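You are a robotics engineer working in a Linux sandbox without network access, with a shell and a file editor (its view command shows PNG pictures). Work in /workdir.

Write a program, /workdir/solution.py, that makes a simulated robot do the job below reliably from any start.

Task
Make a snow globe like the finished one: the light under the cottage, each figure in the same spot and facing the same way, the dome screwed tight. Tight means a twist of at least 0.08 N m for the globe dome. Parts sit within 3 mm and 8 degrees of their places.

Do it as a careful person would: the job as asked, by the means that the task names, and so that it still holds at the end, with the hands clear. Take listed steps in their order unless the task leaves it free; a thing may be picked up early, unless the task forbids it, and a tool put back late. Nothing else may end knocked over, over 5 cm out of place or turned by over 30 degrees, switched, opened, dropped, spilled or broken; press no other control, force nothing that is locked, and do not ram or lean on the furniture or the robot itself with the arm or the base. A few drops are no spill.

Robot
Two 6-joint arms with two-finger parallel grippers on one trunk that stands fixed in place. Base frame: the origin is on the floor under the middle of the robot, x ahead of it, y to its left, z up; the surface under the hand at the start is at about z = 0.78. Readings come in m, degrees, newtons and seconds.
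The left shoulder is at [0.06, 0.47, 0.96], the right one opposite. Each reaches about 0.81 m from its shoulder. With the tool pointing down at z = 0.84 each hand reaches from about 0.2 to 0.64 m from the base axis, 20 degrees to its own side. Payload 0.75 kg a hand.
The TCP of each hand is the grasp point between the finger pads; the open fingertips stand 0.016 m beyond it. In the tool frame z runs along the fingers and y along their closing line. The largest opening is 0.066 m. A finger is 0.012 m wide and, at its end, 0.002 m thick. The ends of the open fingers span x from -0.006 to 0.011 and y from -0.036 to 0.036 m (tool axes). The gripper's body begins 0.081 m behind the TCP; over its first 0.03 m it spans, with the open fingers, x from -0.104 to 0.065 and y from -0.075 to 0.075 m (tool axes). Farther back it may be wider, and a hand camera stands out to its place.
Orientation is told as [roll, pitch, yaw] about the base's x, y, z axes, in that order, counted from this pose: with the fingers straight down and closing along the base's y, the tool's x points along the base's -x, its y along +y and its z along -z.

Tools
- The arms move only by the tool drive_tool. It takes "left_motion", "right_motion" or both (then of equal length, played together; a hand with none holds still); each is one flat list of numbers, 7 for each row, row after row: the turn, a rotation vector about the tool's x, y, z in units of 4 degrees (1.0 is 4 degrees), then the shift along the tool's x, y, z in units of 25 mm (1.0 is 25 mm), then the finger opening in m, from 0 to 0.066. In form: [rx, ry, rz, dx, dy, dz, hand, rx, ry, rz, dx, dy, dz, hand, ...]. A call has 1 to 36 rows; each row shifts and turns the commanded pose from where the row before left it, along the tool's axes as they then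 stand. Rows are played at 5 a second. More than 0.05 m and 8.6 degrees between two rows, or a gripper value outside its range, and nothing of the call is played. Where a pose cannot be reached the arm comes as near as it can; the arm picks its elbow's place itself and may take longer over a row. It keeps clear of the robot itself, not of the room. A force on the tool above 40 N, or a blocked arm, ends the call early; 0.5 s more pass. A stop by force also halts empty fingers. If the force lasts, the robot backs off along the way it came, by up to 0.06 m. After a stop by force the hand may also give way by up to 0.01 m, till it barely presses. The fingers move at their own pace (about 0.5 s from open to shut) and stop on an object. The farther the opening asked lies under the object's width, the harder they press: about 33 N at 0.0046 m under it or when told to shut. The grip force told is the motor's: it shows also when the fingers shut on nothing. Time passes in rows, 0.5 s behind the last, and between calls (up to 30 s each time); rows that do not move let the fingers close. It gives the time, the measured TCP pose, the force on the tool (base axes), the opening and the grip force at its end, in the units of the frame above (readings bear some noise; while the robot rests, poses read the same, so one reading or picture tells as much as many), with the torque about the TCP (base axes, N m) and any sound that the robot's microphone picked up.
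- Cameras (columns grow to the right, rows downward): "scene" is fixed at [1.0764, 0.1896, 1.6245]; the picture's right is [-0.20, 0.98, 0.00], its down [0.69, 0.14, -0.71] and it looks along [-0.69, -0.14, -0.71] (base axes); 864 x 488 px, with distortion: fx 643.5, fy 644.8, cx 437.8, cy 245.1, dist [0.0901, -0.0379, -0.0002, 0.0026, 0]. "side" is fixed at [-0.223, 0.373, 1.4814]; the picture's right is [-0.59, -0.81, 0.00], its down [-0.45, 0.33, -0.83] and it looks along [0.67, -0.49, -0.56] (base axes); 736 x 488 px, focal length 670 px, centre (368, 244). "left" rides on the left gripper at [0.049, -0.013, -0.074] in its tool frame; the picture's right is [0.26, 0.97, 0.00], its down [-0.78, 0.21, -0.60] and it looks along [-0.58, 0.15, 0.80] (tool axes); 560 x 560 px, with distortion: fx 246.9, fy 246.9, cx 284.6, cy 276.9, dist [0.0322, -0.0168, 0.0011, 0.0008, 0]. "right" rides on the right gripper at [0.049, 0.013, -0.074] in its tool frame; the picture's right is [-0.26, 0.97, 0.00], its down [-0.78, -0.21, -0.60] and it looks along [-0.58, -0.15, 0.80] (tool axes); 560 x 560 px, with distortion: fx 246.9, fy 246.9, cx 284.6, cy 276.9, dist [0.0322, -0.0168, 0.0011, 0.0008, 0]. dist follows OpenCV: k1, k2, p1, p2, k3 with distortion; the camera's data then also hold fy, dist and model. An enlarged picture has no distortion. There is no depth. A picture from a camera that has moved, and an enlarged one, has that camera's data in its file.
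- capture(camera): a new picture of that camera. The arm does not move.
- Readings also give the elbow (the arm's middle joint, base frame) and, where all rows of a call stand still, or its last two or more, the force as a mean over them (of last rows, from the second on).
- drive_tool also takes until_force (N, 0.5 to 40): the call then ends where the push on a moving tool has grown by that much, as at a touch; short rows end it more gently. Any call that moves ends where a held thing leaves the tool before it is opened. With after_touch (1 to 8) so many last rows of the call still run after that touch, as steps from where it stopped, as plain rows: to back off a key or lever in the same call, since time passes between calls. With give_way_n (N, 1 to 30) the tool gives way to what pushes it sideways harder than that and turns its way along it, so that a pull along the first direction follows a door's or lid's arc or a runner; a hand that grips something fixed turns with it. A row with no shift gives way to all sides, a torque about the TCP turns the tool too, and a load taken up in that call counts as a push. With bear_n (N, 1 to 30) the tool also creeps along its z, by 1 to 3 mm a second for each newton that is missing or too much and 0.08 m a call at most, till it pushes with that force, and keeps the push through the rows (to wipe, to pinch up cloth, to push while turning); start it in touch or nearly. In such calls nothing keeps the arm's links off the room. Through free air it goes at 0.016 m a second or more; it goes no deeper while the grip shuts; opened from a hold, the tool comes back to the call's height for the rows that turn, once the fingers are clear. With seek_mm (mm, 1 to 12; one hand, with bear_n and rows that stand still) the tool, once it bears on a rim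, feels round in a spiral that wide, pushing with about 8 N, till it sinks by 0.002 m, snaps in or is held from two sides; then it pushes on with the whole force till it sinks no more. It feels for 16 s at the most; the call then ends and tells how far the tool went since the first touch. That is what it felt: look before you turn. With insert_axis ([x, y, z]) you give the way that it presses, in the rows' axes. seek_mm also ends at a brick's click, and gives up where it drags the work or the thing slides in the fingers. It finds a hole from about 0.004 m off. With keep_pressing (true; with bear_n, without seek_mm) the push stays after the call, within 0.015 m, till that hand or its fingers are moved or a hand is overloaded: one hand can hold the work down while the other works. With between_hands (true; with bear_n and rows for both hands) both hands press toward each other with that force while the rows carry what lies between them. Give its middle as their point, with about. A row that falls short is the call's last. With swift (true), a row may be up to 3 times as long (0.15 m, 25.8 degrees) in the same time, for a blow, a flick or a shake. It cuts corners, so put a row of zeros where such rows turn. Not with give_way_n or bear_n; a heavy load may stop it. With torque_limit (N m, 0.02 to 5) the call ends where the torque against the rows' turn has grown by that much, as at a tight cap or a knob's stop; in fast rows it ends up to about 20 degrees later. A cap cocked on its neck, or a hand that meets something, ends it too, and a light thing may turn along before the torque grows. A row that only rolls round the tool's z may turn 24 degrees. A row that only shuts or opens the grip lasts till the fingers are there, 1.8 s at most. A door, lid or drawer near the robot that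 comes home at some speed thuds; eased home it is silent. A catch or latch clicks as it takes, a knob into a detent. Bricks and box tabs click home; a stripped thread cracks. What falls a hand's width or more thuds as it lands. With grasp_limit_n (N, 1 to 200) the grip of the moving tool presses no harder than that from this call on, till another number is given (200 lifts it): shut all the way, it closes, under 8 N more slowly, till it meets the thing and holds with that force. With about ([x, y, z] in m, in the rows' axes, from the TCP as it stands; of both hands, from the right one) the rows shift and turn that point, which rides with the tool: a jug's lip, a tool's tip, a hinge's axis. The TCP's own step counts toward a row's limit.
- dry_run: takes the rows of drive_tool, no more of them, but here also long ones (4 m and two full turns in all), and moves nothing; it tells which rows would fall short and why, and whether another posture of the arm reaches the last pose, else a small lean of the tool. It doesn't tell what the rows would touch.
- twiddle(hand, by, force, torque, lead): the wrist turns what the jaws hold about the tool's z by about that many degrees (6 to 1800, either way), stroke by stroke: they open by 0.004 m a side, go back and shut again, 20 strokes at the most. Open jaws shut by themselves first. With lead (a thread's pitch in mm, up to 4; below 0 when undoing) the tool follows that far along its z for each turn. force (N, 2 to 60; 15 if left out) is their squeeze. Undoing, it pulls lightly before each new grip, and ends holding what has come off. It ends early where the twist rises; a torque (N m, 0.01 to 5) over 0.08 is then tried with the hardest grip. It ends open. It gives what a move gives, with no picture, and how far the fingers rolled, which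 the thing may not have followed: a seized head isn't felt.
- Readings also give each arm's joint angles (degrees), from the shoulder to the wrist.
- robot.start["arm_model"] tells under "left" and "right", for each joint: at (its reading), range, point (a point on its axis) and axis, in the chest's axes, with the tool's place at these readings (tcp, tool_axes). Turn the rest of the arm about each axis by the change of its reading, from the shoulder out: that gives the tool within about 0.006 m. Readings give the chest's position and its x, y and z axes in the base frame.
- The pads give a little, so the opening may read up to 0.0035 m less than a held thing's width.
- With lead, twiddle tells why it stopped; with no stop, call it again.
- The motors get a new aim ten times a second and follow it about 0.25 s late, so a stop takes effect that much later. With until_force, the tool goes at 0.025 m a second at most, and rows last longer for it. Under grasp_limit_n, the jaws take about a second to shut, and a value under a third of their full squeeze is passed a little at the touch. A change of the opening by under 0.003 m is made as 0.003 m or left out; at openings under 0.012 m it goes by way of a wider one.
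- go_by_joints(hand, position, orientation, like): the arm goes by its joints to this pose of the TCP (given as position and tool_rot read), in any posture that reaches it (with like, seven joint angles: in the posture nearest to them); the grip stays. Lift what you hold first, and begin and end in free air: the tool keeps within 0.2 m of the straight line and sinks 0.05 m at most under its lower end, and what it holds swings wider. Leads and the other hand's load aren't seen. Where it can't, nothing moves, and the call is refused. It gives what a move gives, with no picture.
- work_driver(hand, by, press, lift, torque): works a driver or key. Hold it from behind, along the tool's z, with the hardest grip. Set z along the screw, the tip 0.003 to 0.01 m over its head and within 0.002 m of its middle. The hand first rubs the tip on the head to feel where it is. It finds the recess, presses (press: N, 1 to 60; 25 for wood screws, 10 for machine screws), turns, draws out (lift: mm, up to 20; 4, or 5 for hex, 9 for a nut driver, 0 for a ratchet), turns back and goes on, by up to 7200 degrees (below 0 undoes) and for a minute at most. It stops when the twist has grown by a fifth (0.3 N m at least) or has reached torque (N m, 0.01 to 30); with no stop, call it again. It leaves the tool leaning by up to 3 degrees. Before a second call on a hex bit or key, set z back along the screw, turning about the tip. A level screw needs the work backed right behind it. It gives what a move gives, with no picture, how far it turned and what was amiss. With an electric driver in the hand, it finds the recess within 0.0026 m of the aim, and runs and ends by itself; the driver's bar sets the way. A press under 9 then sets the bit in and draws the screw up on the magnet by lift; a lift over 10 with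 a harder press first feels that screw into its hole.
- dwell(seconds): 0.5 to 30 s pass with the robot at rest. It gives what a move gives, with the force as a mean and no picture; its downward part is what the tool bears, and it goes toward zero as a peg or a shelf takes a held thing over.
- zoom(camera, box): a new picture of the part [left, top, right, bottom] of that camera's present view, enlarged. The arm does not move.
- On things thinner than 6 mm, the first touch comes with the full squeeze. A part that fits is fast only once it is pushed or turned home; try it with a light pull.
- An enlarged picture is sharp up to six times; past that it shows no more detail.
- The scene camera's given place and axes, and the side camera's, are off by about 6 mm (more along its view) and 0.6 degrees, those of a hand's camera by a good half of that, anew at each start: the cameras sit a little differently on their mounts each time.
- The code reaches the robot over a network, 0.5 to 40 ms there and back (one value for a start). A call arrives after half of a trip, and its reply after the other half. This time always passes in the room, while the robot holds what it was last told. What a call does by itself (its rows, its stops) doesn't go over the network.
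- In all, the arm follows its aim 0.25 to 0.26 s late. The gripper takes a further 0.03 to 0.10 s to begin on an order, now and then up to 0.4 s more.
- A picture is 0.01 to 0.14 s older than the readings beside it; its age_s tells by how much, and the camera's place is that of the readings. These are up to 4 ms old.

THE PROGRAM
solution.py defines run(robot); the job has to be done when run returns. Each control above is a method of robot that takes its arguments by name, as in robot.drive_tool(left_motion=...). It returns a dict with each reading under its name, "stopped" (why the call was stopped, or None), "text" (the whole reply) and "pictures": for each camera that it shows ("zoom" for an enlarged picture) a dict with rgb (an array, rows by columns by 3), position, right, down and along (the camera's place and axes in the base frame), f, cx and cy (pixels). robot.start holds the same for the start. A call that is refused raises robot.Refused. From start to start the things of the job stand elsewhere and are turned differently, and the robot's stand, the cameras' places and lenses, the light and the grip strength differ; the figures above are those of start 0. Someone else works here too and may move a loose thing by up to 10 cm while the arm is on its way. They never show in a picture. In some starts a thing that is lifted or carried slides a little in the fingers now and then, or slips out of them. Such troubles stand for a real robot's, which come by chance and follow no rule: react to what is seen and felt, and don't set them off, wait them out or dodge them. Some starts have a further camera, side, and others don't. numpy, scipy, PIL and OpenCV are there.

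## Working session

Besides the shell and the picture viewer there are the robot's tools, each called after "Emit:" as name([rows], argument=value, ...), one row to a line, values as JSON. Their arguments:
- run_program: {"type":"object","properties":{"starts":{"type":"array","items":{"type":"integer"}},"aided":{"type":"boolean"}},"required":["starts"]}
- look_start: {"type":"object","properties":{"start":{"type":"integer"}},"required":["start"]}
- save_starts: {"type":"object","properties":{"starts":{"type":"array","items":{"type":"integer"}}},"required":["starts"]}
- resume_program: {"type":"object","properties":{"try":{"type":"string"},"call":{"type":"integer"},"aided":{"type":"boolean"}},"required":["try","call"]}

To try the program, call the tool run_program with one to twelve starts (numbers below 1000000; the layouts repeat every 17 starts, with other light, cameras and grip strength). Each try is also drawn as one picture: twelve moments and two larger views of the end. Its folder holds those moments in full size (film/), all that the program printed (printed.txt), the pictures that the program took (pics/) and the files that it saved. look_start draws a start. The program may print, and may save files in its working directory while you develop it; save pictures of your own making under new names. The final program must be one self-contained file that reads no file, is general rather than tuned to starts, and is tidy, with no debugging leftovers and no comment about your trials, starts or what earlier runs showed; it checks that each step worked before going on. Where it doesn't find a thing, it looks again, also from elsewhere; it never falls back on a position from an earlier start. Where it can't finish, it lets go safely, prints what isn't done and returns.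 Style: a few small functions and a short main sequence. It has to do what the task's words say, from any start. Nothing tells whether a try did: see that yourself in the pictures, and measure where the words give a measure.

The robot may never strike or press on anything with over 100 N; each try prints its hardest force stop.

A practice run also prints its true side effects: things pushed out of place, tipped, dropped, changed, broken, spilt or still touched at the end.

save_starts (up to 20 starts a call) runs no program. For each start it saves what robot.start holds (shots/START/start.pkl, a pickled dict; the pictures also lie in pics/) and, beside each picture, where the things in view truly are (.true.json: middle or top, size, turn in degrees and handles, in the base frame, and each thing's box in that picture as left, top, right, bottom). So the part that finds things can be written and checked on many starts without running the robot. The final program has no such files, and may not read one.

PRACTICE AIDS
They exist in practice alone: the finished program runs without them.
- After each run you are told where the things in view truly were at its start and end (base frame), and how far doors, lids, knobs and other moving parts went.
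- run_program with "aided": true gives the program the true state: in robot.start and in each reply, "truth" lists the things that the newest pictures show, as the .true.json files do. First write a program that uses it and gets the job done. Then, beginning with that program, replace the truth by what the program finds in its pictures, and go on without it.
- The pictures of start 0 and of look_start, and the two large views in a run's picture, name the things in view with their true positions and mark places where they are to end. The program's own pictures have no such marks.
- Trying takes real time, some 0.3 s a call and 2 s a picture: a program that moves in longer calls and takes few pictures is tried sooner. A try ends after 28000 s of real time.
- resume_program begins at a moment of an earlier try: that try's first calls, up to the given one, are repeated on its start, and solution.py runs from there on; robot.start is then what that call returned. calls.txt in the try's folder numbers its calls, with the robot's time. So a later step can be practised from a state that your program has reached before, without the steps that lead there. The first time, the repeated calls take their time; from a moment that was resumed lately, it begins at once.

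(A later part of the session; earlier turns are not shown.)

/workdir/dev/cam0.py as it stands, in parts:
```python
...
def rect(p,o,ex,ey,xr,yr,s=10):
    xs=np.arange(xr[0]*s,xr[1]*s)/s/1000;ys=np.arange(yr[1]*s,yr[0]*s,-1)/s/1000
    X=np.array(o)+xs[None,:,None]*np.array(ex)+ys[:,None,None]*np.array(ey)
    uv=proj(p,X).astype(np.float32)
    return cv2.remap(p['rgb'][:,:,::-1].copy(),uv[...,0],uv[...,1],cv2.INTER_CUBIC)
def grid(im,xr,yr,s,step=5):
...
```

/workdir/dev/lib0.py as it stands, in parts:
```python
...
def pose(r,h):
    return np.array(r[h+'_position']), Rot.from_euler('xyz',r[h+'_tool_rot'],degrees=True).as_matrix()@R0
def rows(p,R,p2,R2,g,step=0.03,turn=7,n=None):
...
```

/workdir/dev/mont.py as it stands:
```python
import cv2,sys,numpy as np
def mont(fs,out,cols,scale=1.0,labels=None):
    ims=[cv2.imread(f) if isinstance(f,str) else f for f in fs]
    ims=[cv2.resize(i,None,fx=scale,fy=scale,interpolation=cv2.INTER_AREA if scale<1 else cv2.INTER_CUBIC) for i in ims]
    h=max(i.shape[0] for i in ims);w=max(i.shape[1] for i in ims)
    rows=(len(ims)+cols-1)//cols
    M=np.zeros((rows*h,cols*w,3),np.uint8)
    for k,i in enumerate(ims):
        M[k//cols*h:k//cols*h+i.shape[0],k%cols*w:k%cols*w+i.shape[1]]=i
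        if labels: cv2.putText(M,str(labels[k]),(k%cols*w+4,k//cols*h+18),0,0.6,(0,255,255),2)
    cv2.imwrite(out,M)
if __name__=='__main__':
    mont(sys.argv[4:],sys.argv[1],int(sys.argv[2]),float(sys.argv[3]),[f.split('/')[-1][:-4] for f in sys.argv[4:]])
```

View /workdir/dev/m1.png

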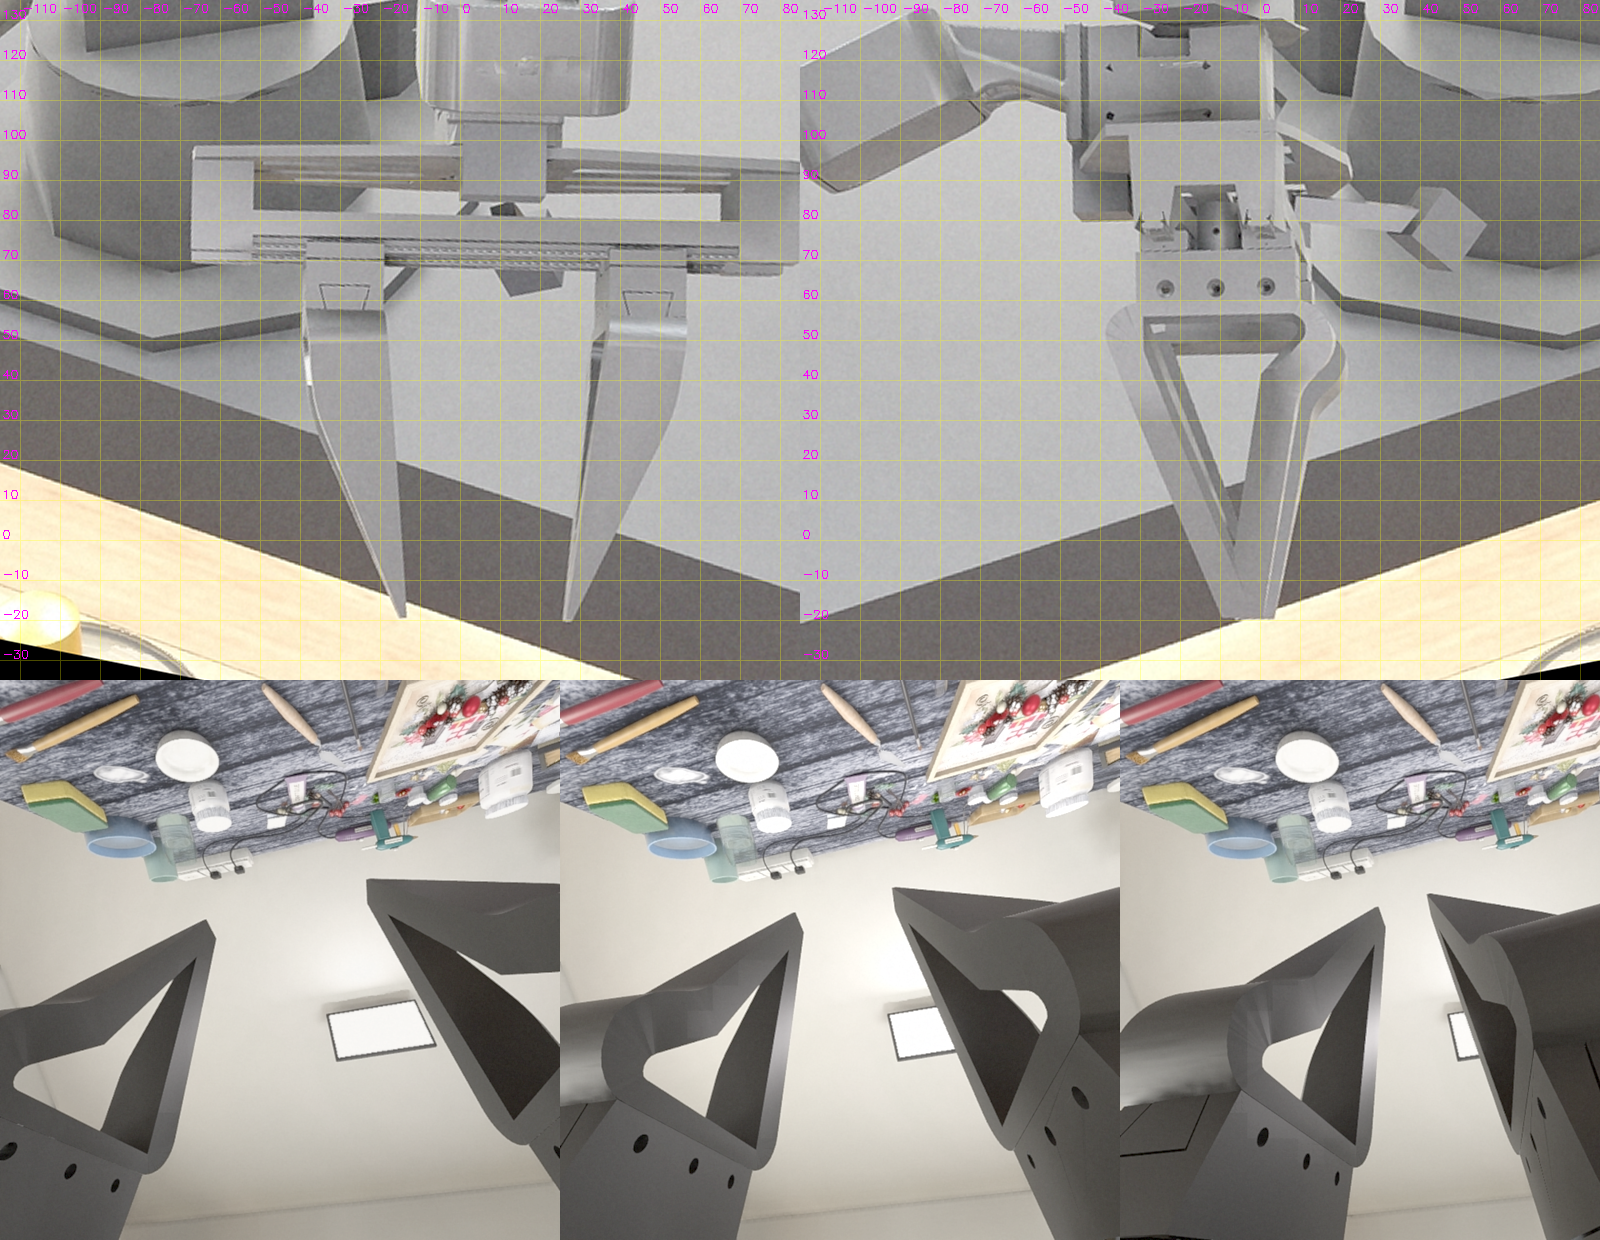

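```bash
mkdir -p /workdir/src; cd /workdir/src; cat > a_geom.py <<'E'
import itertools

import cv2
import numpy as np
from scipy.spatial import ConvexHull
from scipy.spatial.transform import Rotation

MM = 0.001
X, Y, Z = np.eye(3)
inv = np.linalg.inv
norm = np.linalg.norm


# ---------------------------------------------------------------- poses (4 x 4 matrices)

def pose(p=(0, 0, 0), R=np.eye(3)):
    T = np.eye(4)
    T[:3, :3], T[:3, 3] = R, p
    return T


def turn(axis, degrees):
    return pose(R=cv2.Rodrigues(np.radians(degrees) * np.asarray(axis, float))[0])


def rotvec(T):
    return Rotation.from_matrix(T[:3, :3]).as_rotvec()


def place(T, points):
    return points @ T[:3, :3].T + T[:3, 3]


def unit(v):
    return v / (norm(v, axis=-1, keepdims=True) + 1e-12)


def nudged(T, step):
    """T shifted by step[:3] and turned about its own origin by step[3:], in outer axes."""
    return pose(T[:3, 3] + step[:3], cv2.Rodrigues(np.array(step[3:], float))[0] @ T[:3, :3])


def step_to(A, B):
    return np.r_[B[:3, 3] - A[:3, 3], rotvec(B @ inv(A))]


def angle(a, b):
    return np.degrees(np.arccos(np.clip(unit(a) @ unit(b), -1, 1)))


def heading(v):
    return np.degrees(np.arctan2(v[1], v[0]))


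# ---------------------------------------------------------------- shapes

class Shape:
    """A body made of convex pieces (material, corners in mm), with points along their edges."""

    def __init__(self, pieces, spacing=0.8):
        self.planes, rows, self.materials = [], [], [m for m, _ in pieces]
        for k, (_, corners) in enumerate(pieces):
            hull = ConvexHull(np.array(corners, float) * MM)
            faces = hull.equations
            self.planes.append(faces[np.unique(faces.round(5), axis=0, return_index=True)[1]])
            for i, c in itertools.product(range(len(faces)), range(3)):
                j = hull.neighbors[i, c]
                if j > i and faces[i, :3] @ faces[j, :3] < 0.99999:
                    a, b = hull.points[np.delete(hull.simplices[i], c)]
                    n = max(1, round(norm(b - a) / (spacing * MM)))
                    rows += [[*(a + (b - a) * (s + 0.5) / n), *unit(b - a), *faces[i, :3], *faces[j, :3], k]
                             for s in range(n)]
        rows = np.array(rows)
        self.points, self.along, self.left, self.right = np.split(rows[:, :12], 4, axis=1)
        self.piece = rows[:, 12].astype(int)
        self.corners = np.vstack([c for _, c in pieces]) * MM

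    def hides(self, eye, points):
        """Which of the points (own frame) cannot be seen from the eye."""
        hidden = np.zeros(len(points), bool)
        for planes in self.planes:
            start = planes[:, :3] @ eye + planes[:, 3] + 0.03 * MM
            rate = (points - eye) @ planes[:, :3].T
            at = -start / np.where(abs(rate) < 1e-12, 1e-12, rate)
            hidden |= np.where(rate < 0, at, 0).max(1) < np.where(rate >= 0, at, 1).min(1).clip(max=1)
        return hidden

    def outline(self, T, eye, others=()):
        """The visible edges at pose T: points, outward and lengthwise directions, materials."""
        own_eye = place(inv(T), eye)
        ray = self.points - own_eye
        a, b = (ray * self.left).sum(1), (ray * self.right).sum(1)
        crease = (a < 0) & (b < 0) & ((self.left * self.right).sum(1) < 0.75)
        keep = np.flatnonzero((a * b < 0) | crease)
        keep = keep[~self.hides(own_eye, self.points[keep])]
        for shape, U in others:
            keep = keep[~shape.hides(place(inv(U), eye), place(inv(U) @ T, self.points[keep]))]
        out = unit(np.cross(self.along[keep], ray[keep]))
        out *= np.sign((out * (self.left + self.right)[keep]).sum(1) + 1e-9)[:, None]
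        return (place(T, self.points[keep]), out @ T[:3, :3].T, self.along[keep] @ T[:3, :3].T,
                np.array(self.materials)[self.piece[keep]], crease[keep])


def lathe(*rings, at=(0, 0), sides=36):
    a = np.linspace(0, 2 * np.pi, sides, endpoint=False)
    return np.vstack([np.c_[at[0] + r * np.cos(a), at[1] + r * np.sin(a), z + 0 * a] for r, z in rings])


def box(xs, ys, zs):
    return np.array(list(itertools.product(xs, ys, zs)))


def slab(half, *xz):
    return np.array([(x, y, z) for x, z in xz for y in (-half, half)])
E
cat > ../dev/shapes0.py <<'E'
from a_geom import *
def fir(r1,r2,r3,z1,z2,z3,top,t1,t2,zp,rp=8,ch=.8):
    return [('tan',lathe((4-ch,0),(4,ch),(4,zp))),('tan',lathe((rp,zp),(rp,z1))),('green',lathe((r1,z1),(t1,z2))),('green',lathe((r2,z2),(t2,z3))),('green',lathe((r3,z3),(.6,top)))]
TALL=dict(r1=13,r2=10.6,r3=7.7,z1=18,z2=37,z3=56,top=75.5,t1=7.8,t2=4.8,zp=9.5,rp=8,ch=.8)
SMALL=dict(r1=11,r2=9,r3=6.6,z1=18,z2=30,z3=42,top=53.5,t1=6.5,t2=4,zp=9.5,rp=8,ch=.8)
def lantern(zf,zc,zl,zk,zr,top,rf,rp,rl,rk):
    return [('black',lathe((3.2,0),(4,.8),(4,9.5))),('black',lathe((rf,9.5),(rf,zf),(rp,zc))),('black',lathe((rp,zc),(rp,zl))),('yellow',lathe((rl,zl),(rl,zk))),('black',lathe((rk,zk),(rk,zr),(1,top)))]
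LANT=dict(zf=17.5,zc=20.5,zl=48.5,zk=57.5,zr=59.5,top=65.5,rf=7,rp=3,rl=6,rk=7)
def light(h,rf,zf,rt,top,ch):
    return [('white',lathe((8-ch,0),(8,ch),(8,h))),('yellow',lathe((rf,h),(rf,zf),(rt,top)))]
LIGHT=dict(h=17,rf=4,zf=21,rt=2,top=24,ch=.6)
def cottage(wx,wy,h,rx,ry,top,e):
    return [('red',box((-wx,wx),(-wy,wy),(0,h))),('white',[(x,y,z) for x in(-rx,rx) for y,z in((-ry,h),(ry,h),(-ry,h+e),(ry,h+e),(0,top))])]
COT=dict(wx=18,wy=14,h=26,rx=19,ry=16,top=41,e=.4)
def plinth(rt,rh,hx,hy,lx,ly,dx,dy,sx,sy,wy,rw,wz,cx,cy):
    P=[('white',lathe((rt,35.9),(rt,36),sides=72))]
    for at in((-hx,hy),(hx,hy),(lx,ly)): P.append(('hole',lathe((rh,36),(rh,36.02),at=at,sides=24)))
    P.append(('hole',box((dx-sx,dx+sx),(dy-sy,dy+sy),(36,36.02))))
    P.append(('white',box((-cx,cx),(wy-cy,wy+cy),(36,36.02))))
    return P
PL=dict(rt=54,rh=4.3,hx=36,hy=8,lx=22,ly=-30,dx=-14,dy=-28,sx=7.3,sy=4.3,wy=22,rw=8.3,wz=32,cx=18.5,cy=14.5)
def fingers(gap,a0,b0,t0,a1,b1,s1,t1,z0=16,y0=0):
    return [('black',[(x,y0+s*(gap/2+y),z) for xs,ys,z in(((a0,b0),(0,t0),z0),((a1,b1),(s1,t1),z0-41)) for x in xs for y in ys]) for s in(-1,1)]
FING=dict(a0=-2,b0=10,t0=2,a1=-17,b1=15,s1=3.5,t1=16,z0=16,y0=0)
E
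cat > b_view.py <<'E'


# ---------------------------------------------------------------- pictures and pose fitting

class View:
    """One picture with its camera; `frame` may be replaced by a better guess of the camera's pose."""

    def __init__(self, picture):
        self.rgb = cv2.GaussianBlur(np.asarray(picture["rgb"], np.float32), (0, 0), 0.7)
        self.frame = pose(picture["position"], np.c_[picture["right"], picture["down"], picture["along"]])
        self.f = np.array([picture["f"], picture.get("fy", picture["f"])])
        self.centre = np.array([picture["cx"], picture["cy"]])
        self.k1, self.k2 = picture.get("dist", (0, 0))[:2]
        self.size = np.array(self.rgb.shape[1::-1])

    @property
    def eye(self):
        return self.frame[:3, 3]

    def pixels(self, points):
        p = place(inv(self.frame), points)
        xy = p[..., :2] / p[..., 2:].clip(0.005)
        r = (xy ** 2).sum(-1, keepdims=True).clip(max=3)
        return self.centre + self.f * xy * (1 + self.k1 * r + self.k2 * r * r)

    def shows(self, points, margin=2):
        uv = self.pixels(points)
        return ((uv > margin) & (uv < self.size - 1 - margin)).all(-1)

    def sample(self, image, points):
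        """The image's values at a two-dimensional array of points in space."""
        uv = self.pixels(points).astype(np.float32) - 0.5
        return cv2.remap(image, uv[..., 0], uv[..., 1], cv2.INTER_LINEAR, borderMode=cv2.BORDER_REPLICATE)


def edge_candidates(view, outline, reach):
    """For each outline point, offsets (m) of the picture's edges across it, and how well each suits."""
    points, out, along, materials, _ = outline
    pixel = ((points - view.eye) @ view.frame[:3, 2]).mean() / view.f[0]
    n = int(np.clip(reach / pixel, 4, 60)) + 3
    offsets = np.arange(-n, n + 1) * pixel
    across = points[:, None] + out[:, None] * offsets[:, None]
    colour = np.mean([view.sample(view.rgb, across + s * pixel * along[:, None]) for s in (-1.5, 0, 1.5)], 0)
    slope = norm(colour[:, 2:] - colour[:, :-2], axis=2) / np.sqrt(colour[:, 1:-1].mean(2) + 20)
    before, mid, after = slope[:, 1:-3], slope[:, 2:-2], slope[:, 3:-1]
    peak = (mid > before) & (mid >= after)
    shift = 0.5 * (before - after) / np.minimum(before - 2 * mid + after, -1e-6)
    sharp = (mid - 0.5 * (slope[:, :-4] + slope[:, 4:])).clip(0)
    weight = peak * sharp ** 2 / (sharp ** 2 + 0.4 ** 2)
    return offsets[3:-3] + pixel * shift.clip(-0.5, 0.5), weight, pixel


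def refine(view, shape, T, spread, reach=2 * MM, others=()):
    """Fit the shape's pose to the picture's edges. `spread` is how far T may be off (m, m, m, degrees x 3).
    Gives the pose and the share of its outline that was found."""
    start, share = T, 0.0
    prior = np.diag((np.array(spread) * np.r_[1, 1, 1, np.radians([1, 1, 1])]) ** -2.0)
    for width in reach * np.array([1, 0.5, 0.25, 0.1, 0.05]):
        outline = shape.outline(T, view.eye, others)
        outline = [a[view.shows(outline[0])] for a in outline]
        points, out = outline[:2]
        if len(points) < 12:
            return start, 0.0
        offsets, weight, pixel = edge_candidates(view, outline, 2 * width)
        J = np.c_[out, np.cross(points - T[:3, 3], out)]
        step, drift = np.zeros(6), step_to(start, T)
        for sigma in np.maximum(width * np.linspace(0.7, 0.35, 6), 0.8 * pixel):
            w = weight * np.exp(-0.5 * ((offsets - (J @ step)[:, None]) / sigma) ** 2)
            w /= w.sum(1, keepdims=True) + 0.15
            noise = (2 * sigma + 0.1 * MM) ** 2
            step = np.linalg.solve(J.T @ (J * w.sum(1)[:, None]) / noise + prior,
                                   J.T @ (w * offsets).sum(1) / noise - prior @ drift)
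        T = nudged(T, step)
        near = abs(offsets - (J @ step)[:, None]) < pixel + 0.1 * MM
        share = (weight * near).max(1).mean()
    return T, share
E
cat > ../dev/build.py <<'E'
import glob
src=''.join(open(f).read() for f in sorted(glob.glob('/workdir/src/?_*.py')))
open('/workdir/dev/core.py','w').write(src)
E
cd ../dev; python3 build.py; sed -i 's/from a_geom/from core/' shapes0.py; cat > dv.py <<'E'
import json,pickle,glob
from core import *
from mont import mont
def load(f):
    p=json.load(open(f+'.json'));p['rgb']=cv2.imread(f+'.png')[:,:,::-1].copy()
    return p
def draw(view,items,others=(),crop=None,size=500,gamma=1):
    """items: [(shape,T)]; crop to them"""
    P=[s.outline(T,view.eye,others)[0] for s,T in items]
    uv=view.pixels(np.vstack(P))
    if crop is False: lo,w=np.zeros(2),view.size.max()
    else:
        lo,hi=uv.min(0).clip(0,view.size),uv.max(0).clip(0,view.size);w=(hi-lo).max()*1.2+10;lo=(lo+hi)/2-w/2
    s=size/w
    im=cv2.warpAffine((255*(view.rgb[:,:,::-1]/255)**gamma).astype(np.uint8),np.array([[s,0,-(lo[0]-.5)*s-.5],[0,s,-(lo[1]-.5)*s-.5]]),(size,size),flags=cv2.INTER_CUBIC)
    for u in (uv-lo)*s-.5: cv2.circle(im,tuple(np.round(u.clip(-999,9999)*16).astype(int)),10,(255,0,255),-1,cv2.LINE_AA,4)
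    return im
def shift_search(view,shape,T,rng,others=()):
    o=shape.outline(T,view.eye,others);k=view.shows(o[0],-50);P,out=o[0][k][::2],o[1][k][::2]
    uv=view.pixels(P);n=unit(view.pixels(P+out*1e-4)-uv)
    d=((P-view.eye)@view.frame[:3,2]).mean();px=d/view.f[0]
    s=max(1.,0.25*MM/px)
    g=cv2.GaussianBlur(view.rgb,(0,0),s);b=np.sqrt(g.mean(2)+20)[...,None]
    gx=cv2.Sobel(g,-1,1,0)/b;gy=cv2.Sobel(g,-1,0,1)/b
    r=np.arange(-rng/px,rng/px,1.5*s);D=np.stack(np.meshgrid(r,r),-1).reshape(-1,2)
    sc=[]
    for Dk in np.array_split(D,len(D)//2000+1):
        m=(uv[None]+Dk[:,None]-.5).astype(np.float32)
        e=norm(cv2.remap(gx,m[...,0],m[...,1],1)*n[:,:1]+cv2.remap(gy,m[...,0],m[...,1],1)*n[:,1:],axis=2)
        sc.append((e*e/(e*e+9)).mean(1))
    t=D[np.concatenate(sc).argmax()]*px
    return nudged(T,np.r_[view.frame[:3,:2]@t,0,0,0])
from scipy.spatial import cKDTree
from scipy.optimize import least_squares
def fit_shape(fn,par,free,obs,rounds=3,spacing=.5,verbose=True):
    """obs: list of [view,T,spread,(kwargs)]"""
    par=dict(par)
    for rd in range(rounds):
        E=[]
        for o in obs:
            sh=Shape(fn(**par,**(o[3] if len(o)>3 else {})),spacing)
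            if o[2] is not None: o[1],q=refine(o[0],sh,o[1],o[2],(1.5 if rd==0 else .6)*MM)
            else: q=0
            ol=sh.outline(o[1],o[0].eye);ol=[a[o[0].shows(ol[0])] for a in ol]
            rr=(1.0 if rd==0 else .5 if rd==1 else .3)*MM
            off,w,px=edge_candidates(o[0],ol,rr);w=w*np.exp(-.5*(off/rr)**2);j=w.argmax(1);i=np.arange(len(j));k=w[i,j]>.3
            E.append((o[0].pixels(ol[0]+ol[1]*off[i,j][:,None])[k],px,q))
        def res(x):
            p={**par,**dict(zip(free,x))};r=[(x[:len(free)]-[par[k] for k in free])*.05]
            key=tuple(x[:len(free)])
            for n,(o,(uv,px,q)) in enumerate(zip(obs,E)):
                kw=o[3] if len(o)>3 else {}
                kk=(key,str(kw))
                if kk not in cache: cache[kk]=Shape(fn(**p,**kw),spacing)
                sh=cache[kk]
                d=x[len(free)+6*n:][:6]
                sp=np.array(o[2] if o[2] is not None else [1e-6]*6)*np.r_[1e3,1e3,1e3,1,1,1]
                T=nudged(o[1],d*np.r_[MM,MM,MM,np.radians([1,1,1])])
                kk=(kk,n,tuple(d))
                if kk not in cache:
                    P,out=sh.outline(T,o[0].eye)[:2];a=o[0].pixels(P);nn=unit(o[0].pixels(P+out*1e-4)-a)
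                    j=cKDTree(a).query(uv)[1];cache[kk]=((uv-a[j])*nn[j]).sum(1)*px*1e3*np.sign(nn[j]@[.6,.8])
                r+=[cache[kk],d/np.maximum(sp,1e-3)*.1]
            return np.concatenate(r)
        cache={}
        x=np.r_[[par[k] for k in free],np.zeros(6*len(obs))]
        for it in range(3):
            r0=res(x);J=np.array([(res(x+.05*e)-r0)/.05 for e in np.eye(len(x))]).T
            bad=(abs(J[:,:len(free)]).max(1)>3)&(np.arange(len(r0))>=len(free))
            w=1/(1+(r0/(.3 if rd==0 else .1))**2);w[bad]=0;w[:len(free)]=1
            x=x-np.linalg.solve(J.T@(J*w[:,None])+1e-3*np.eye(len(x)),J.T@(w*r0));cache={}
        par.update(zip(free,map(float,x[:len(free)])))
        for n,o in enumerate(obs): o[1]=nudged(o[1],x[len(free)+6*n:][:6]*np.r_[MM,MM,MM,np.radians([1,1,1])])
    if verbose: print({k:round(v,2) for k,v in par.items()},'med',np.median(abs(r0)).round(3),[round(float(e[2]),2) for e in E])
    return par
E
cat > t1.py <<'E'
from dv import *
from shapes0 import *
R='../runs/'
FIX=[.01,.01,.01,.6,.6,1];HAND=[.02,.02,.02,6,6,6]
def ob(f,c,yaw,fn,par,sp):
    v=View(load(R+f));sh=Shape(fn(**par));T=pose(c)@turn(Z,yaw)
    T=shift_search(v,sh,T,0.02);T,q=refine(v,sh,T,sp,4*MM)
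    return [v,T,sp]
ims=[]
for fn,par,free,L in [
 (plinth,PL,['rt','rh','hy','lx','ly','dx','dy','sx','sy','wy','cx','cy'],[('002_start0/pics/001_zoom',[.499,-.135,.78],-16,FIX),('002_start0/pics/010_zoom',[.499,-.135,.78],-16,FIX),('003_start0/pics/010_zoom',[.499,-.135,.78],-16,HAND)]),
 (fir,TALL,[k for k in TALL if k!='top'],[('002_start0/pics/006_zoom',[.558,.003,.78],0,FIX),('002_start0/pics/015_zoom',[.558,.003,.78],0,FIX),('004_start3/pics/004_zoom',[.409,.251,.78],0,HAND)]),
 (fir,SMALL,[k for k in TALL if k!='top'],[('002_start0/pics/007_zoom',[.426,.194,.78],0,FIX),('002_start0/pics/016_zoom',[.426,.194,.78],0,FIX),('004_start0/pics/005_zoom',[.426,.194,.78],0,HAND)]),
 (lantern,LANT,[k for k in LANT if k!='top'],[('002_start0/pics/009_zoom',[.434,.11,.786],0,FIX),('002_start0/pics/018_zoom',[.434,.11,.786],0,FIX),('004_start3/pics/010_zoom',[.38,.085,.786],0,HAND)]),
 (light,LIGHT,list(LIGHT),[('002_start0/pics/005_zoom',[.373,-.119,.78],0,FIX),('002_start0/pics/014_zoom',[.373,-.119,.78],0,FIX),('004_start0/pics/012_zoom',[.373,-.119,.78],0,HAND)]),
 (cottage,COT,[k for k in COT if k!='rx'],[('002_start0/pics/004_zoom',[.357,-.195,.78],93,FIX),('002_start0/pics/013_zoom',[.357,-.195,.78],93,FIX),('002_start0/pics/003_zoom',[.357,-.195,.78],93,FIX)]),
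 ]:
    obs=[ob(f,c,y,fn,par,sp) for f,c,y,sp in L]
    p=fit_shape(fn,par,free,obs)
    for o,l in zip(obs,L):
        ims.append(draw(o[0],[(Shape(fn(**p)),o[1])],size=330))
        print('   ',(step_to(pose(l[1])@turn(Z,l[2]),o[1])*np.r_[1e3,1e3,1e3,57.3,57.3,57.3]).round(1))
mont(ims,'m1.png',6)
E
time python3 t1.py
```

```text
{'rt': 54.05, 'rh': 4.22, 'hx': 36, 'hy': 8.01, 'lx': 21.99, 'ly': -29.98, 'dx': -13.95, 'dy': -27.98, 'sx': 7.24, 'sy': 4.24, 'wy': 22.0, 'rw': 8.3, 'wz': 32, 'cx': 18.41, 'cy': 14.42} med 0.022 [0.99, 0.98, 0.96]
    [ 5.1  0.4 -4.8  0.1 -0.4  0.4]
    [-0.6 -5.6 -0.2  0.  -0.   0. ]
    [-10.5  -2.2   2.1   1.8   3.1  -2.4]
{'r1': 12.95, 'r2': 10.81, 'r3': 7.85, 'z1': 18.02, 'z2': 37.34, 'z3': 56.0, 'top': 75.5, 't1': 7.48, 't2': 4.4, 'zp': 8.87, 'rp': 7.92, 'ch': 0.42} med 0.104 [0.67, 0.6, 0.56]
    [15.1  4.4 17.3 -0.6  1.4 -0.9]
    [-9.6 -2.   8.6  0.4  0.8 -2.9]
    [-0.4 10.1 -0.1 -2.2 -3.   5.6]
{'r1': 10.99, 'r2': 9.12, 'r3': 6.74, 'z1': 18.2, 'z2': 29.6, 'z3': 42.14, 'top': 53.5, 't1': 6.93, 't2': 4.28, 'zp': 9.08, 'rp': 8.1, 'ch': 0.11} med 0.086 [0.54, 0.5, 0.57]
    [ 1.6 -0.6 -5.1  0.2 -0.5 -0.6]
    [-11.6  -3.4  12.7  -0.1  -0.3  -3.5]
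    [10.8 13.6  1.5 -3.8 -5.9  2.4]
{'zf': 17.39, 'zc': 20.41, 'zl': 48.4, 'zk': 57.48, 'zr': 59.41, 'top': 65.5, 'rf': 6.99, 'rp': 2.95, 'rl': 6.05, 'rk': 7.0} med 0.02 [0.89, 0.88, 0.85]
    [ 0.9 -1.  -8.   0.1 -0.6  1.7]
    [ 2.7 -7.5 -3.   0.1  0.1  0.7]
    [ 6.7  4.3  1.  -1.4  1.5 -2.6]
{'h': 16.28, 'rf': 3.96, 'zf': 21.34, 'rt': 2.01, 'top': 24.4, 'ch': 0.8} med 0.033 [0.97, 0.9, 0.95]
    [ 3.9 -1.2 -6.9 -0.6  1.3  3.4]
    [-3.4 -3.3  2.8 -0.  -0.1  1.2]
    [-9.2 -5.7 -0.5  2.2  2.5  2. ]
{'wx': 18.06, 'wy': 14.14, 'h': 26.27, 'rx': 19, 'ry': 15.92, 'top': 40.92, 'e': 0.04} med 0.03 [0.87, 0.84, 0.84]
    [  2.1  -2.6 -10.4   0.1  -1.    0.3]
    [  4.2 -10.3  -6.    0.2   0.5  -0.1]
    [  1.8  -2.7 -10.5   0.   -0.5   0.2]
real	0m41.716s
user	0m45.767s
sys	0m0.372s
```

View /workdir/dev/m1.png

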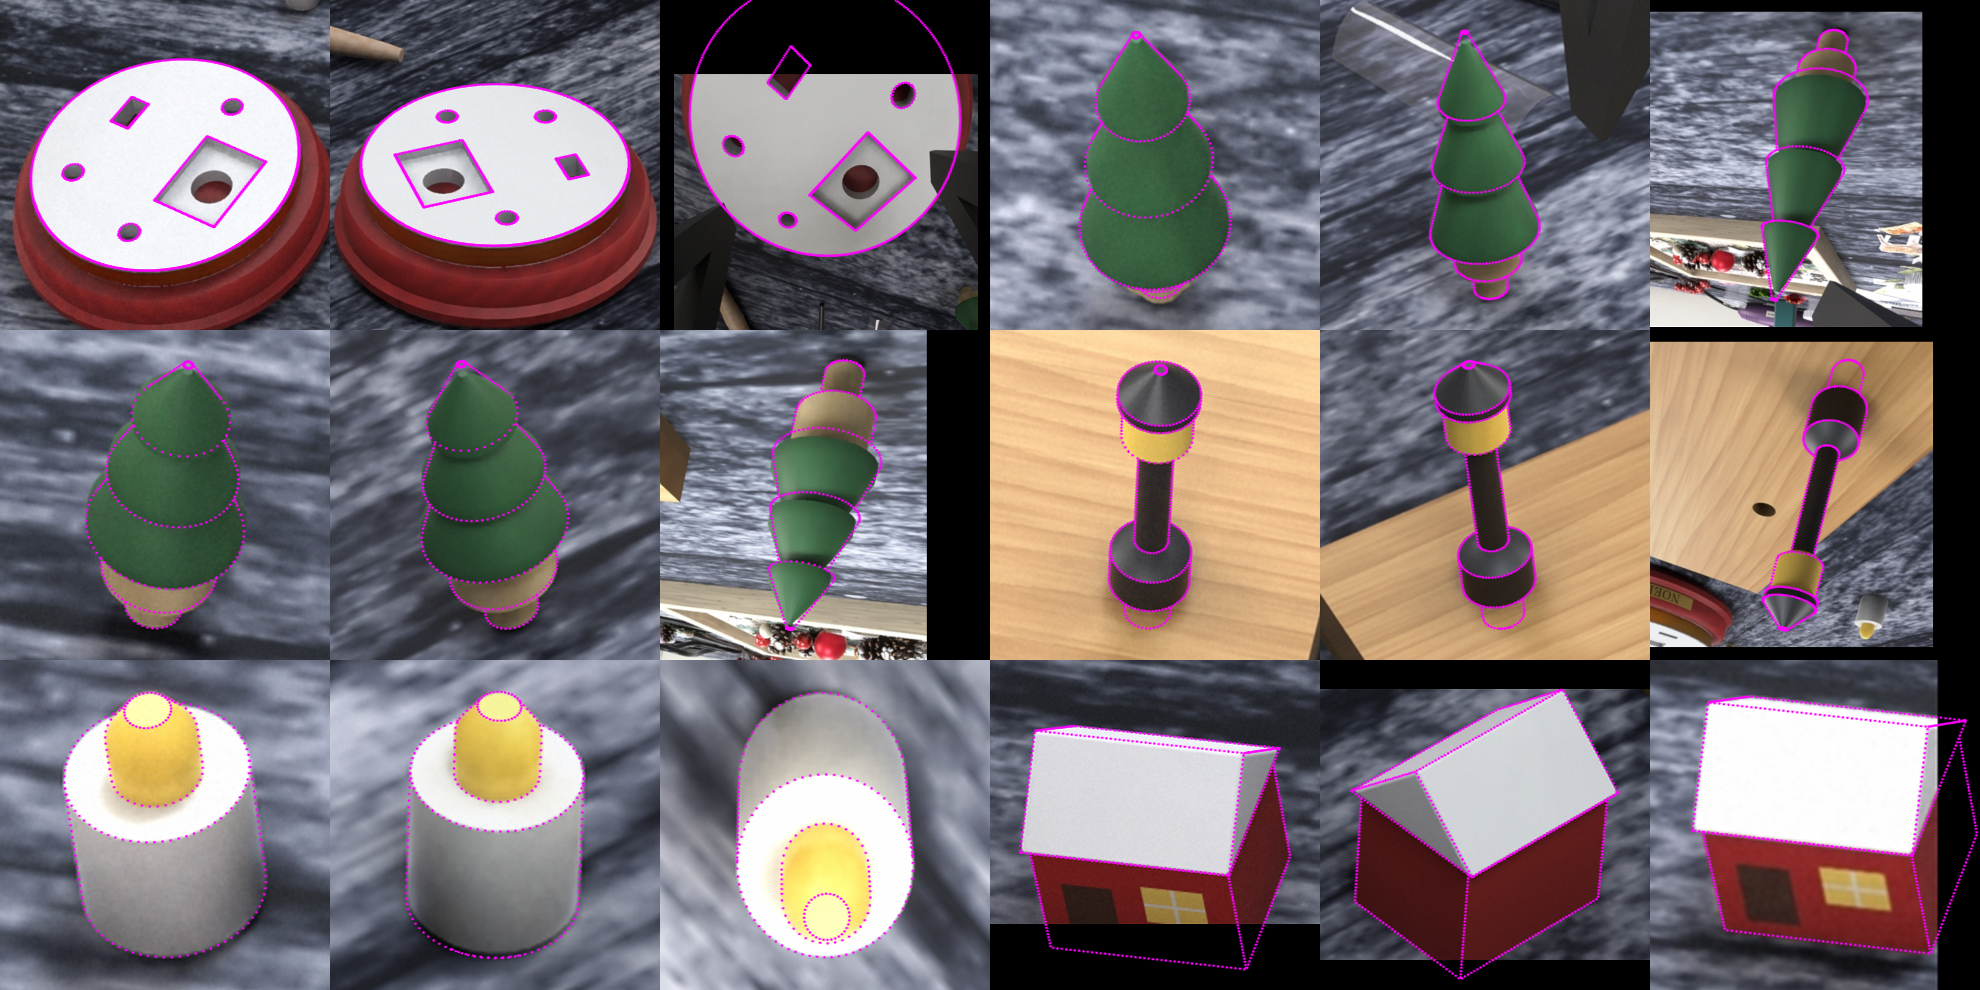

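```bash
cd /workdir/dev; cat >> shapes0.py <<'E'
def fir(r1,r2,r3,z1,z2,z3,top,t1,t2,zp,b,rp=8,ch=.8,rt=.6):
    return [('tan',lathe((4-ch,0),(4,ch),(4,zp))),('tan',lathe((rp,zp),(rp,z1))),('green',lathe((r1,z1),(r1,z1+b),(t1,z2))),('green',lathe((r2,z2),(r2,z2+b),(t2,z3))),('green',lathe((r3,z3),(r3,z3+b),(rt,top)))]
TALL=dict(r1=13,r2=10.6,r3=7.8,z1=18.5,z2=37.5,z3=56.5,top=75.5,t1=7.8,t2=4.8,zp=9.5,rp=8,ch=.8,b=2.5,rt=.6)
SMALL=dict(r1=11,r2=9,r3=6.6,z1=18.5,z2=30,z3=42,top=53.5,t1=6.5,t2=4,zp=9.5,rp=8,ch=.8,b=2,rt=.6)
def deer():
    d=lambda *xz:('brown',slab(4,*[(x-5.7,z+.3) for x,z in xz]))
    return [('brown',box((-7,7),(-4,4),(0,9.5))),('brown',box((-13,13),(-4,4),(9.5,13.4))),
     d((-5.7,13),(-2.7,13),(-2,24),(-4.8,24)),d((-.7,13),(2.1,13),(1.6,24),(-1,24)),d((6.9,13),(9.8,13),(10,24),(7.3,24)),d((12.2,13),(15,13),(14,24),(11.2,24)),
     d((-4.8,23.8),(14,24),(15.2,28.5),(14.5,30.8),(10.3,32.9),(-2,32.5),(-5,30),(-5.6,27.5)),d((10.3,32.9),(13,39.3),(16,39.7),(16.4,35.3),(14.5,30.8)),
     d((16,39.7),(20.4,38.5),(21.2,36.6),(19.9,34.8),(16.4,35.3)),d((9.5,46.2),(10.6,46.8),(14.4,40.5),(13,39.3)),d((16.8,46.3),(18,45.8),(16,39.7),(14.4,40.5)),d((-8.3,32.4),(-7.3,33.6),(-3.7,31.5),(-5.3,29.5))]
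def dome(ro,ri,h,rk,z1,z2,rt,top):
    return [('gold',lathe((ro,0),(ro,h),sides=72)),('gold',lathe((ri,h),(ri,h+.02),sides=72)),('gold',lathe((rk,z1),(rk,z2),(rt,top)))]
DOME=dict(ro=60,ri=56,h=10,rk=13,z1=126,z2=138,rt=7,top=141)
def body(r0,z0,r1,z1,r2,z2,rn):
    return plinth(**PL)+[('red',lathe((r0,0),(r0,z0),sides=72)),('red',lathe((r1,z0),(r1,z1),(r2,z2),sides=72)),('brown',lathe((rn,z2),(rn,35.5),sides=72))]
BODY=dict(r0=66,z0=6,r1=63,z1=10,r2=60,z2=25,rn=54.5)
E
cat > t2.py <<'E'
exec(open('t1.py').read().split('ims=[]')[0])
FIX=[.005,.005,.005,.6,.6,1]
ims=[]
for fn,par,free,L in [
 (fir,TALL,[k for k in TALL if k!='top'],[('002_start0/pics/006_zoom',[.558,.003,.78],0,FIX),('002_start0/pics/015_zoom',[.558,.003,.78],0,FIX),('004_start3/pics/004_zoom',[.409,.251,.78],0,HAND)]),
 (fir,SMALL,[k for k in TALL if k!='top'],[('002_start0/pics/007_zoom',[.426,.194,.78],0,FIX),('002_start0/pics/016_zoom',[.426,.194,.78],0,FIX),('004_start0/pics/005_zoom',[.426,.194,.78],0,HAND)]),
 (deer,{},[],[('002_start0/pics/008_zoom',[.362,.058,.786],-93,FIX),('002_start0/pics/017_zoom',[.362,.058,.786],-93,FIX)]),
 ]:
    obs=[ob(f,c,y,fn,par,sp) for f,c,y,sp in L]
    p=fit_shape(fn,par,free,obs,4)
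    for o,l in zip(obs,L):
        ims.append(draw(o[0],[(Shape(fn(**p)),o[1])],size=400))
        print('   ',(step_to(pose(l[1])@turn(Z,l[2]),o[1])*np.r_[1e3,1e3,1e3,57.3,57.3,57.3]).round(1))
o=pickle.load(open('../runs/006_start0/out.pkl','rb'))
for (p,Rm),pic,g in o[2:4]:
    ims.append(draw(View(pic),[(Shape(fingers(g*1e3,**FING)),pose(p,Rm))],size=400,gamma=.6))
mont(ims,'m1.png',5)
from cam0 import load as l0,rect,grid
def face(f,c,xr,yr,s,ex=None):
    p=l0(R+'002_start0/pics/'+f);c=np.array(c)
    if ex is None:
        v=c-p['position'];v[2]=0;v/=np.linalg.norm(v);ex=np.array([v[1],-v[0],0])
    return grid(rect(p,c,ex,[0,0,1],xr,yr,s),xr,yr,s,10)
mont([face('012_zoom',[.391,-.323,.78],(-70,75),(-45,150),4),face('011_zoom',[.399,-.497,.78],(-70,75),(-45,175),4),face('010_zoom',[.499,-.135,.78],(-70,75),(-55,85),5)],'m2.png',3)
E
time python3 t2.py
```

```text
{'r1': 12.96, 'r2': 10.64, 'r3': 7.74, 'z1': 18.82, 'z2': 37.66, 'z3': 56.42, 'top': 75.5, 't1': 7.1, 't2': 4.58, 'zp': 8.63, 'rp': 8.01, 'ch': 0.43, 'b': 2.88, 'rt': 0.74} med 0.032 [0.82, 0.91, 0.93]
    [ 3.2  0.  -4.5 -0.1  0.  -0.8]
    [ 2.  -7.5 -1.7 -0.3 -0.6  2.3]
    [ 3.2  9.3 -3.1 -1.7  0.1  2.5]
{'r1': 10.97, 'r2': 9.0, 'r3': 6.59, 'z1': 19.15, 'z2': 30.59, 'z3': 42.0, 'top': 53.5, 't1': 5.96, 't2': 3.87, 'zp': 8.97, 'rp': 8.05, 'ch': 0.73, 'b': 2.85, 'rt': 0.62} med 0.023 [0.86, 0.89, 0.95]
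    [ 3.9 -0.6 -2.6  0.1  0.3  1.4]
    [-1.4 -6.3  1.1 -0.3 -0.9  2.4]
    [13.1 12.9 -0.7 -1.9 -0.9  2.8]Traceback (most recent call last):
  File "/workdir/dev/t2.py", line 10, in <module>
    p=fit_shape(fn,par,free,obs,4)
  File "/workdir/dev/dv.py", line 69, in fit_shape
    bad=(abs(J[:,:len(free)]).max(1)>3)&(np.arange(len(r0))>=len(free))
         ~~~~~~~~~~~~~~~~~~~~~~~~^^^
    return umr_maximum(a, axis, None, out, keepdims, initial, where)
ValueError: zero-size array to reduction operation maximum which has no identity

real	0m33.194s
user	0m35.730s
sys	0m0.268s
```

View /workdir/dev/m1.png

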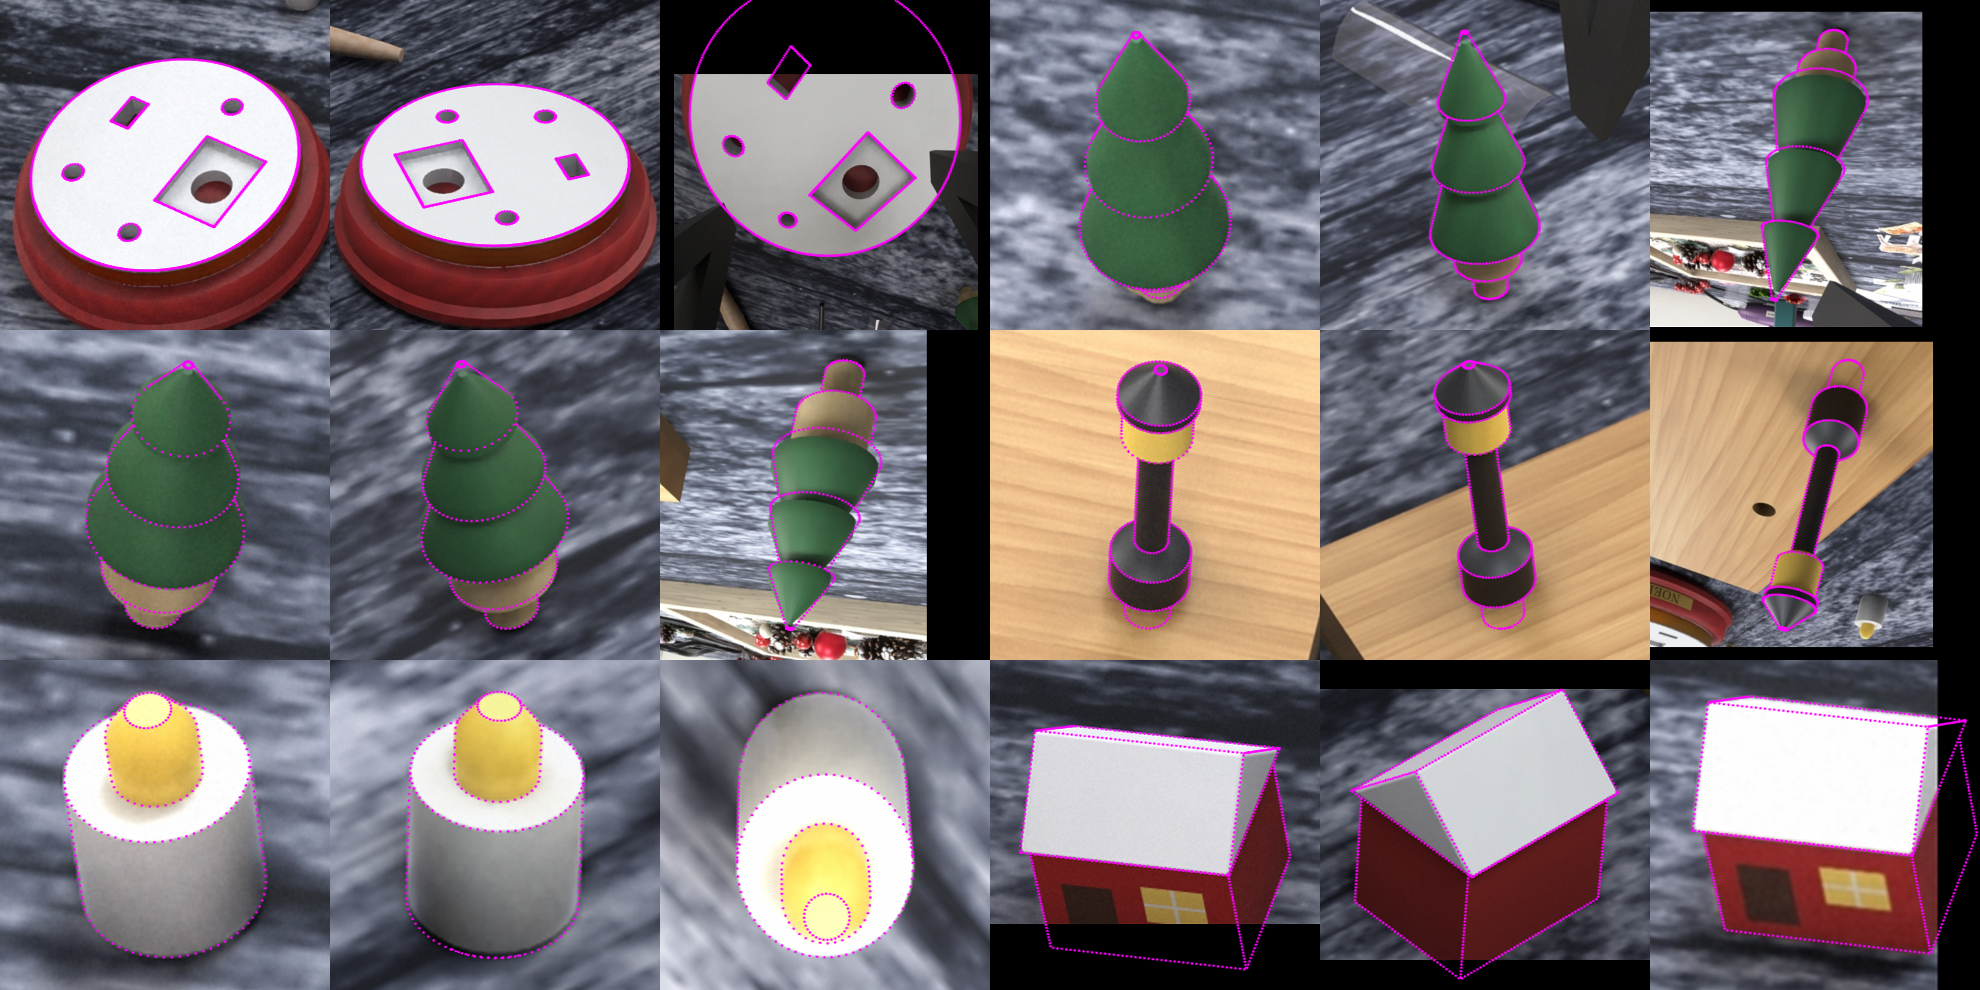

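View /workdir/dev/m2.png

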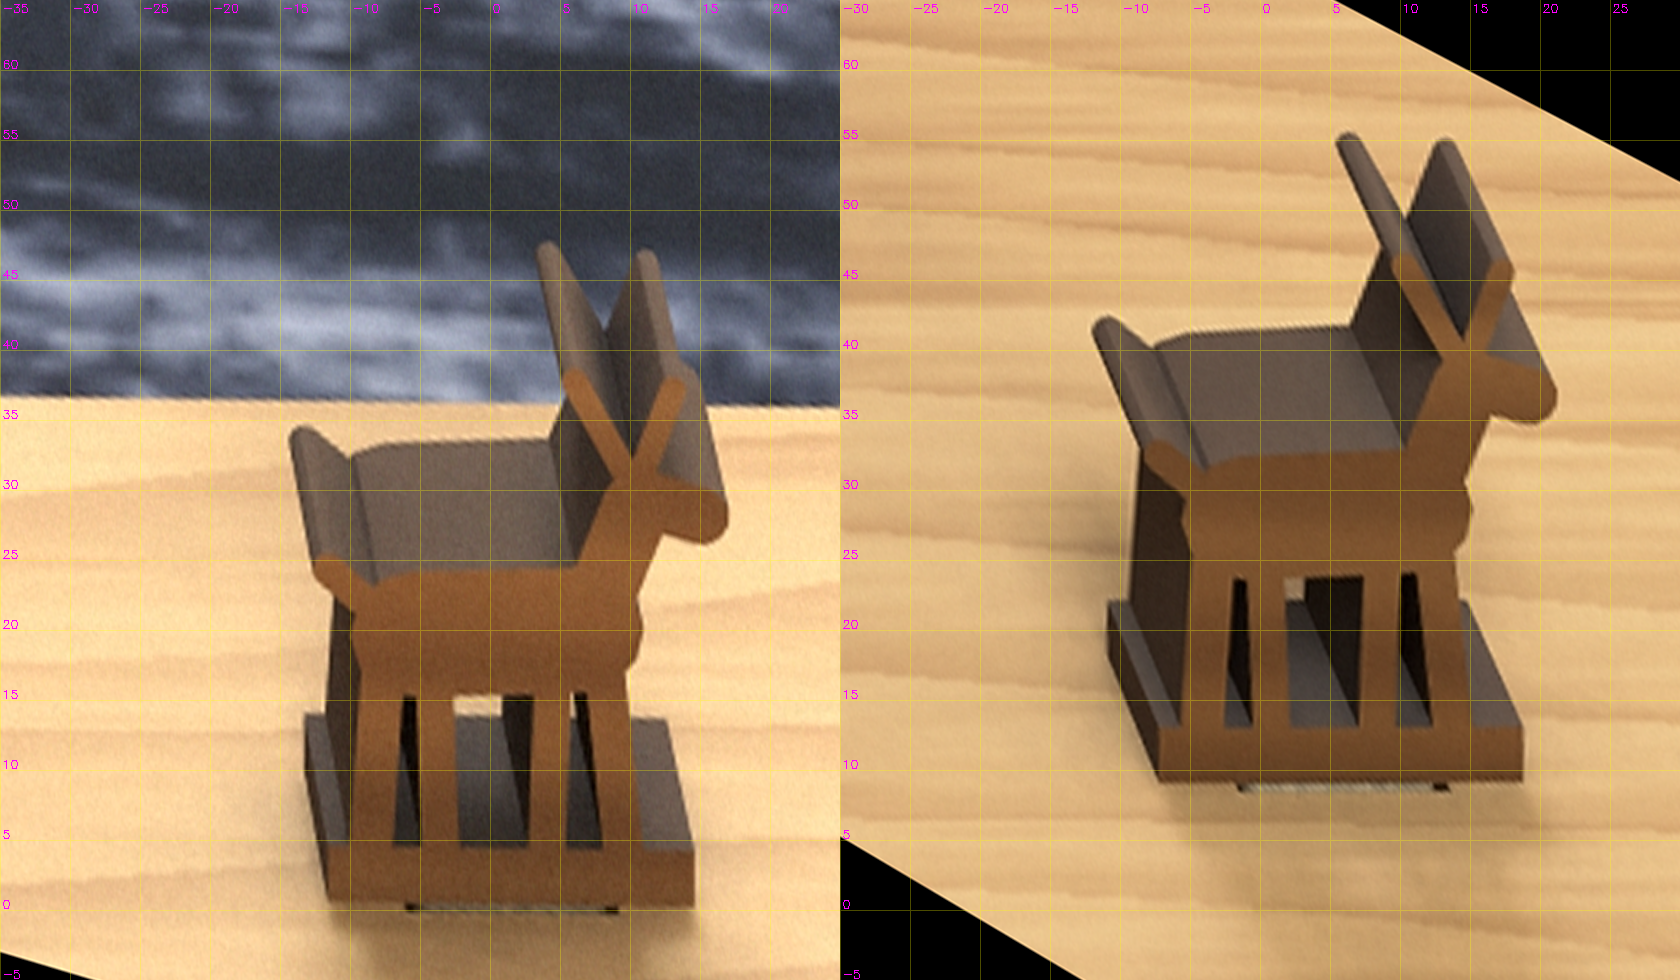

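```bash
cd /workdir/dev; sed -i 's/abs(J\[:,:len(free)\]).max(1)/abs(J[:,:len(free)]).max(1,initial=0)/' dv.py; sed -i '/^ (fir,/d' t2.py; python3 t2.py && python3 -c "
import cv2,numpy as np
a=cv2.imread('m1.png')[:,:1600];b=cv2.imread('m2.png');b=cv2.resize(b,None,fx=1600/b.shape[1],fy=1600/b.shape[1],interpolation=cv2.INTER_AREA)
cv2.imwrite('v.png',np.vstack([a,b]))"
```

```text
{} med 0.058 [0.72, 0.71]
    [ 5.3 -0.2 -2.9 -0.  -0.5  0.7]
    [-3.1 -4.5  2.8 -0.3  0.  -0. ]
```

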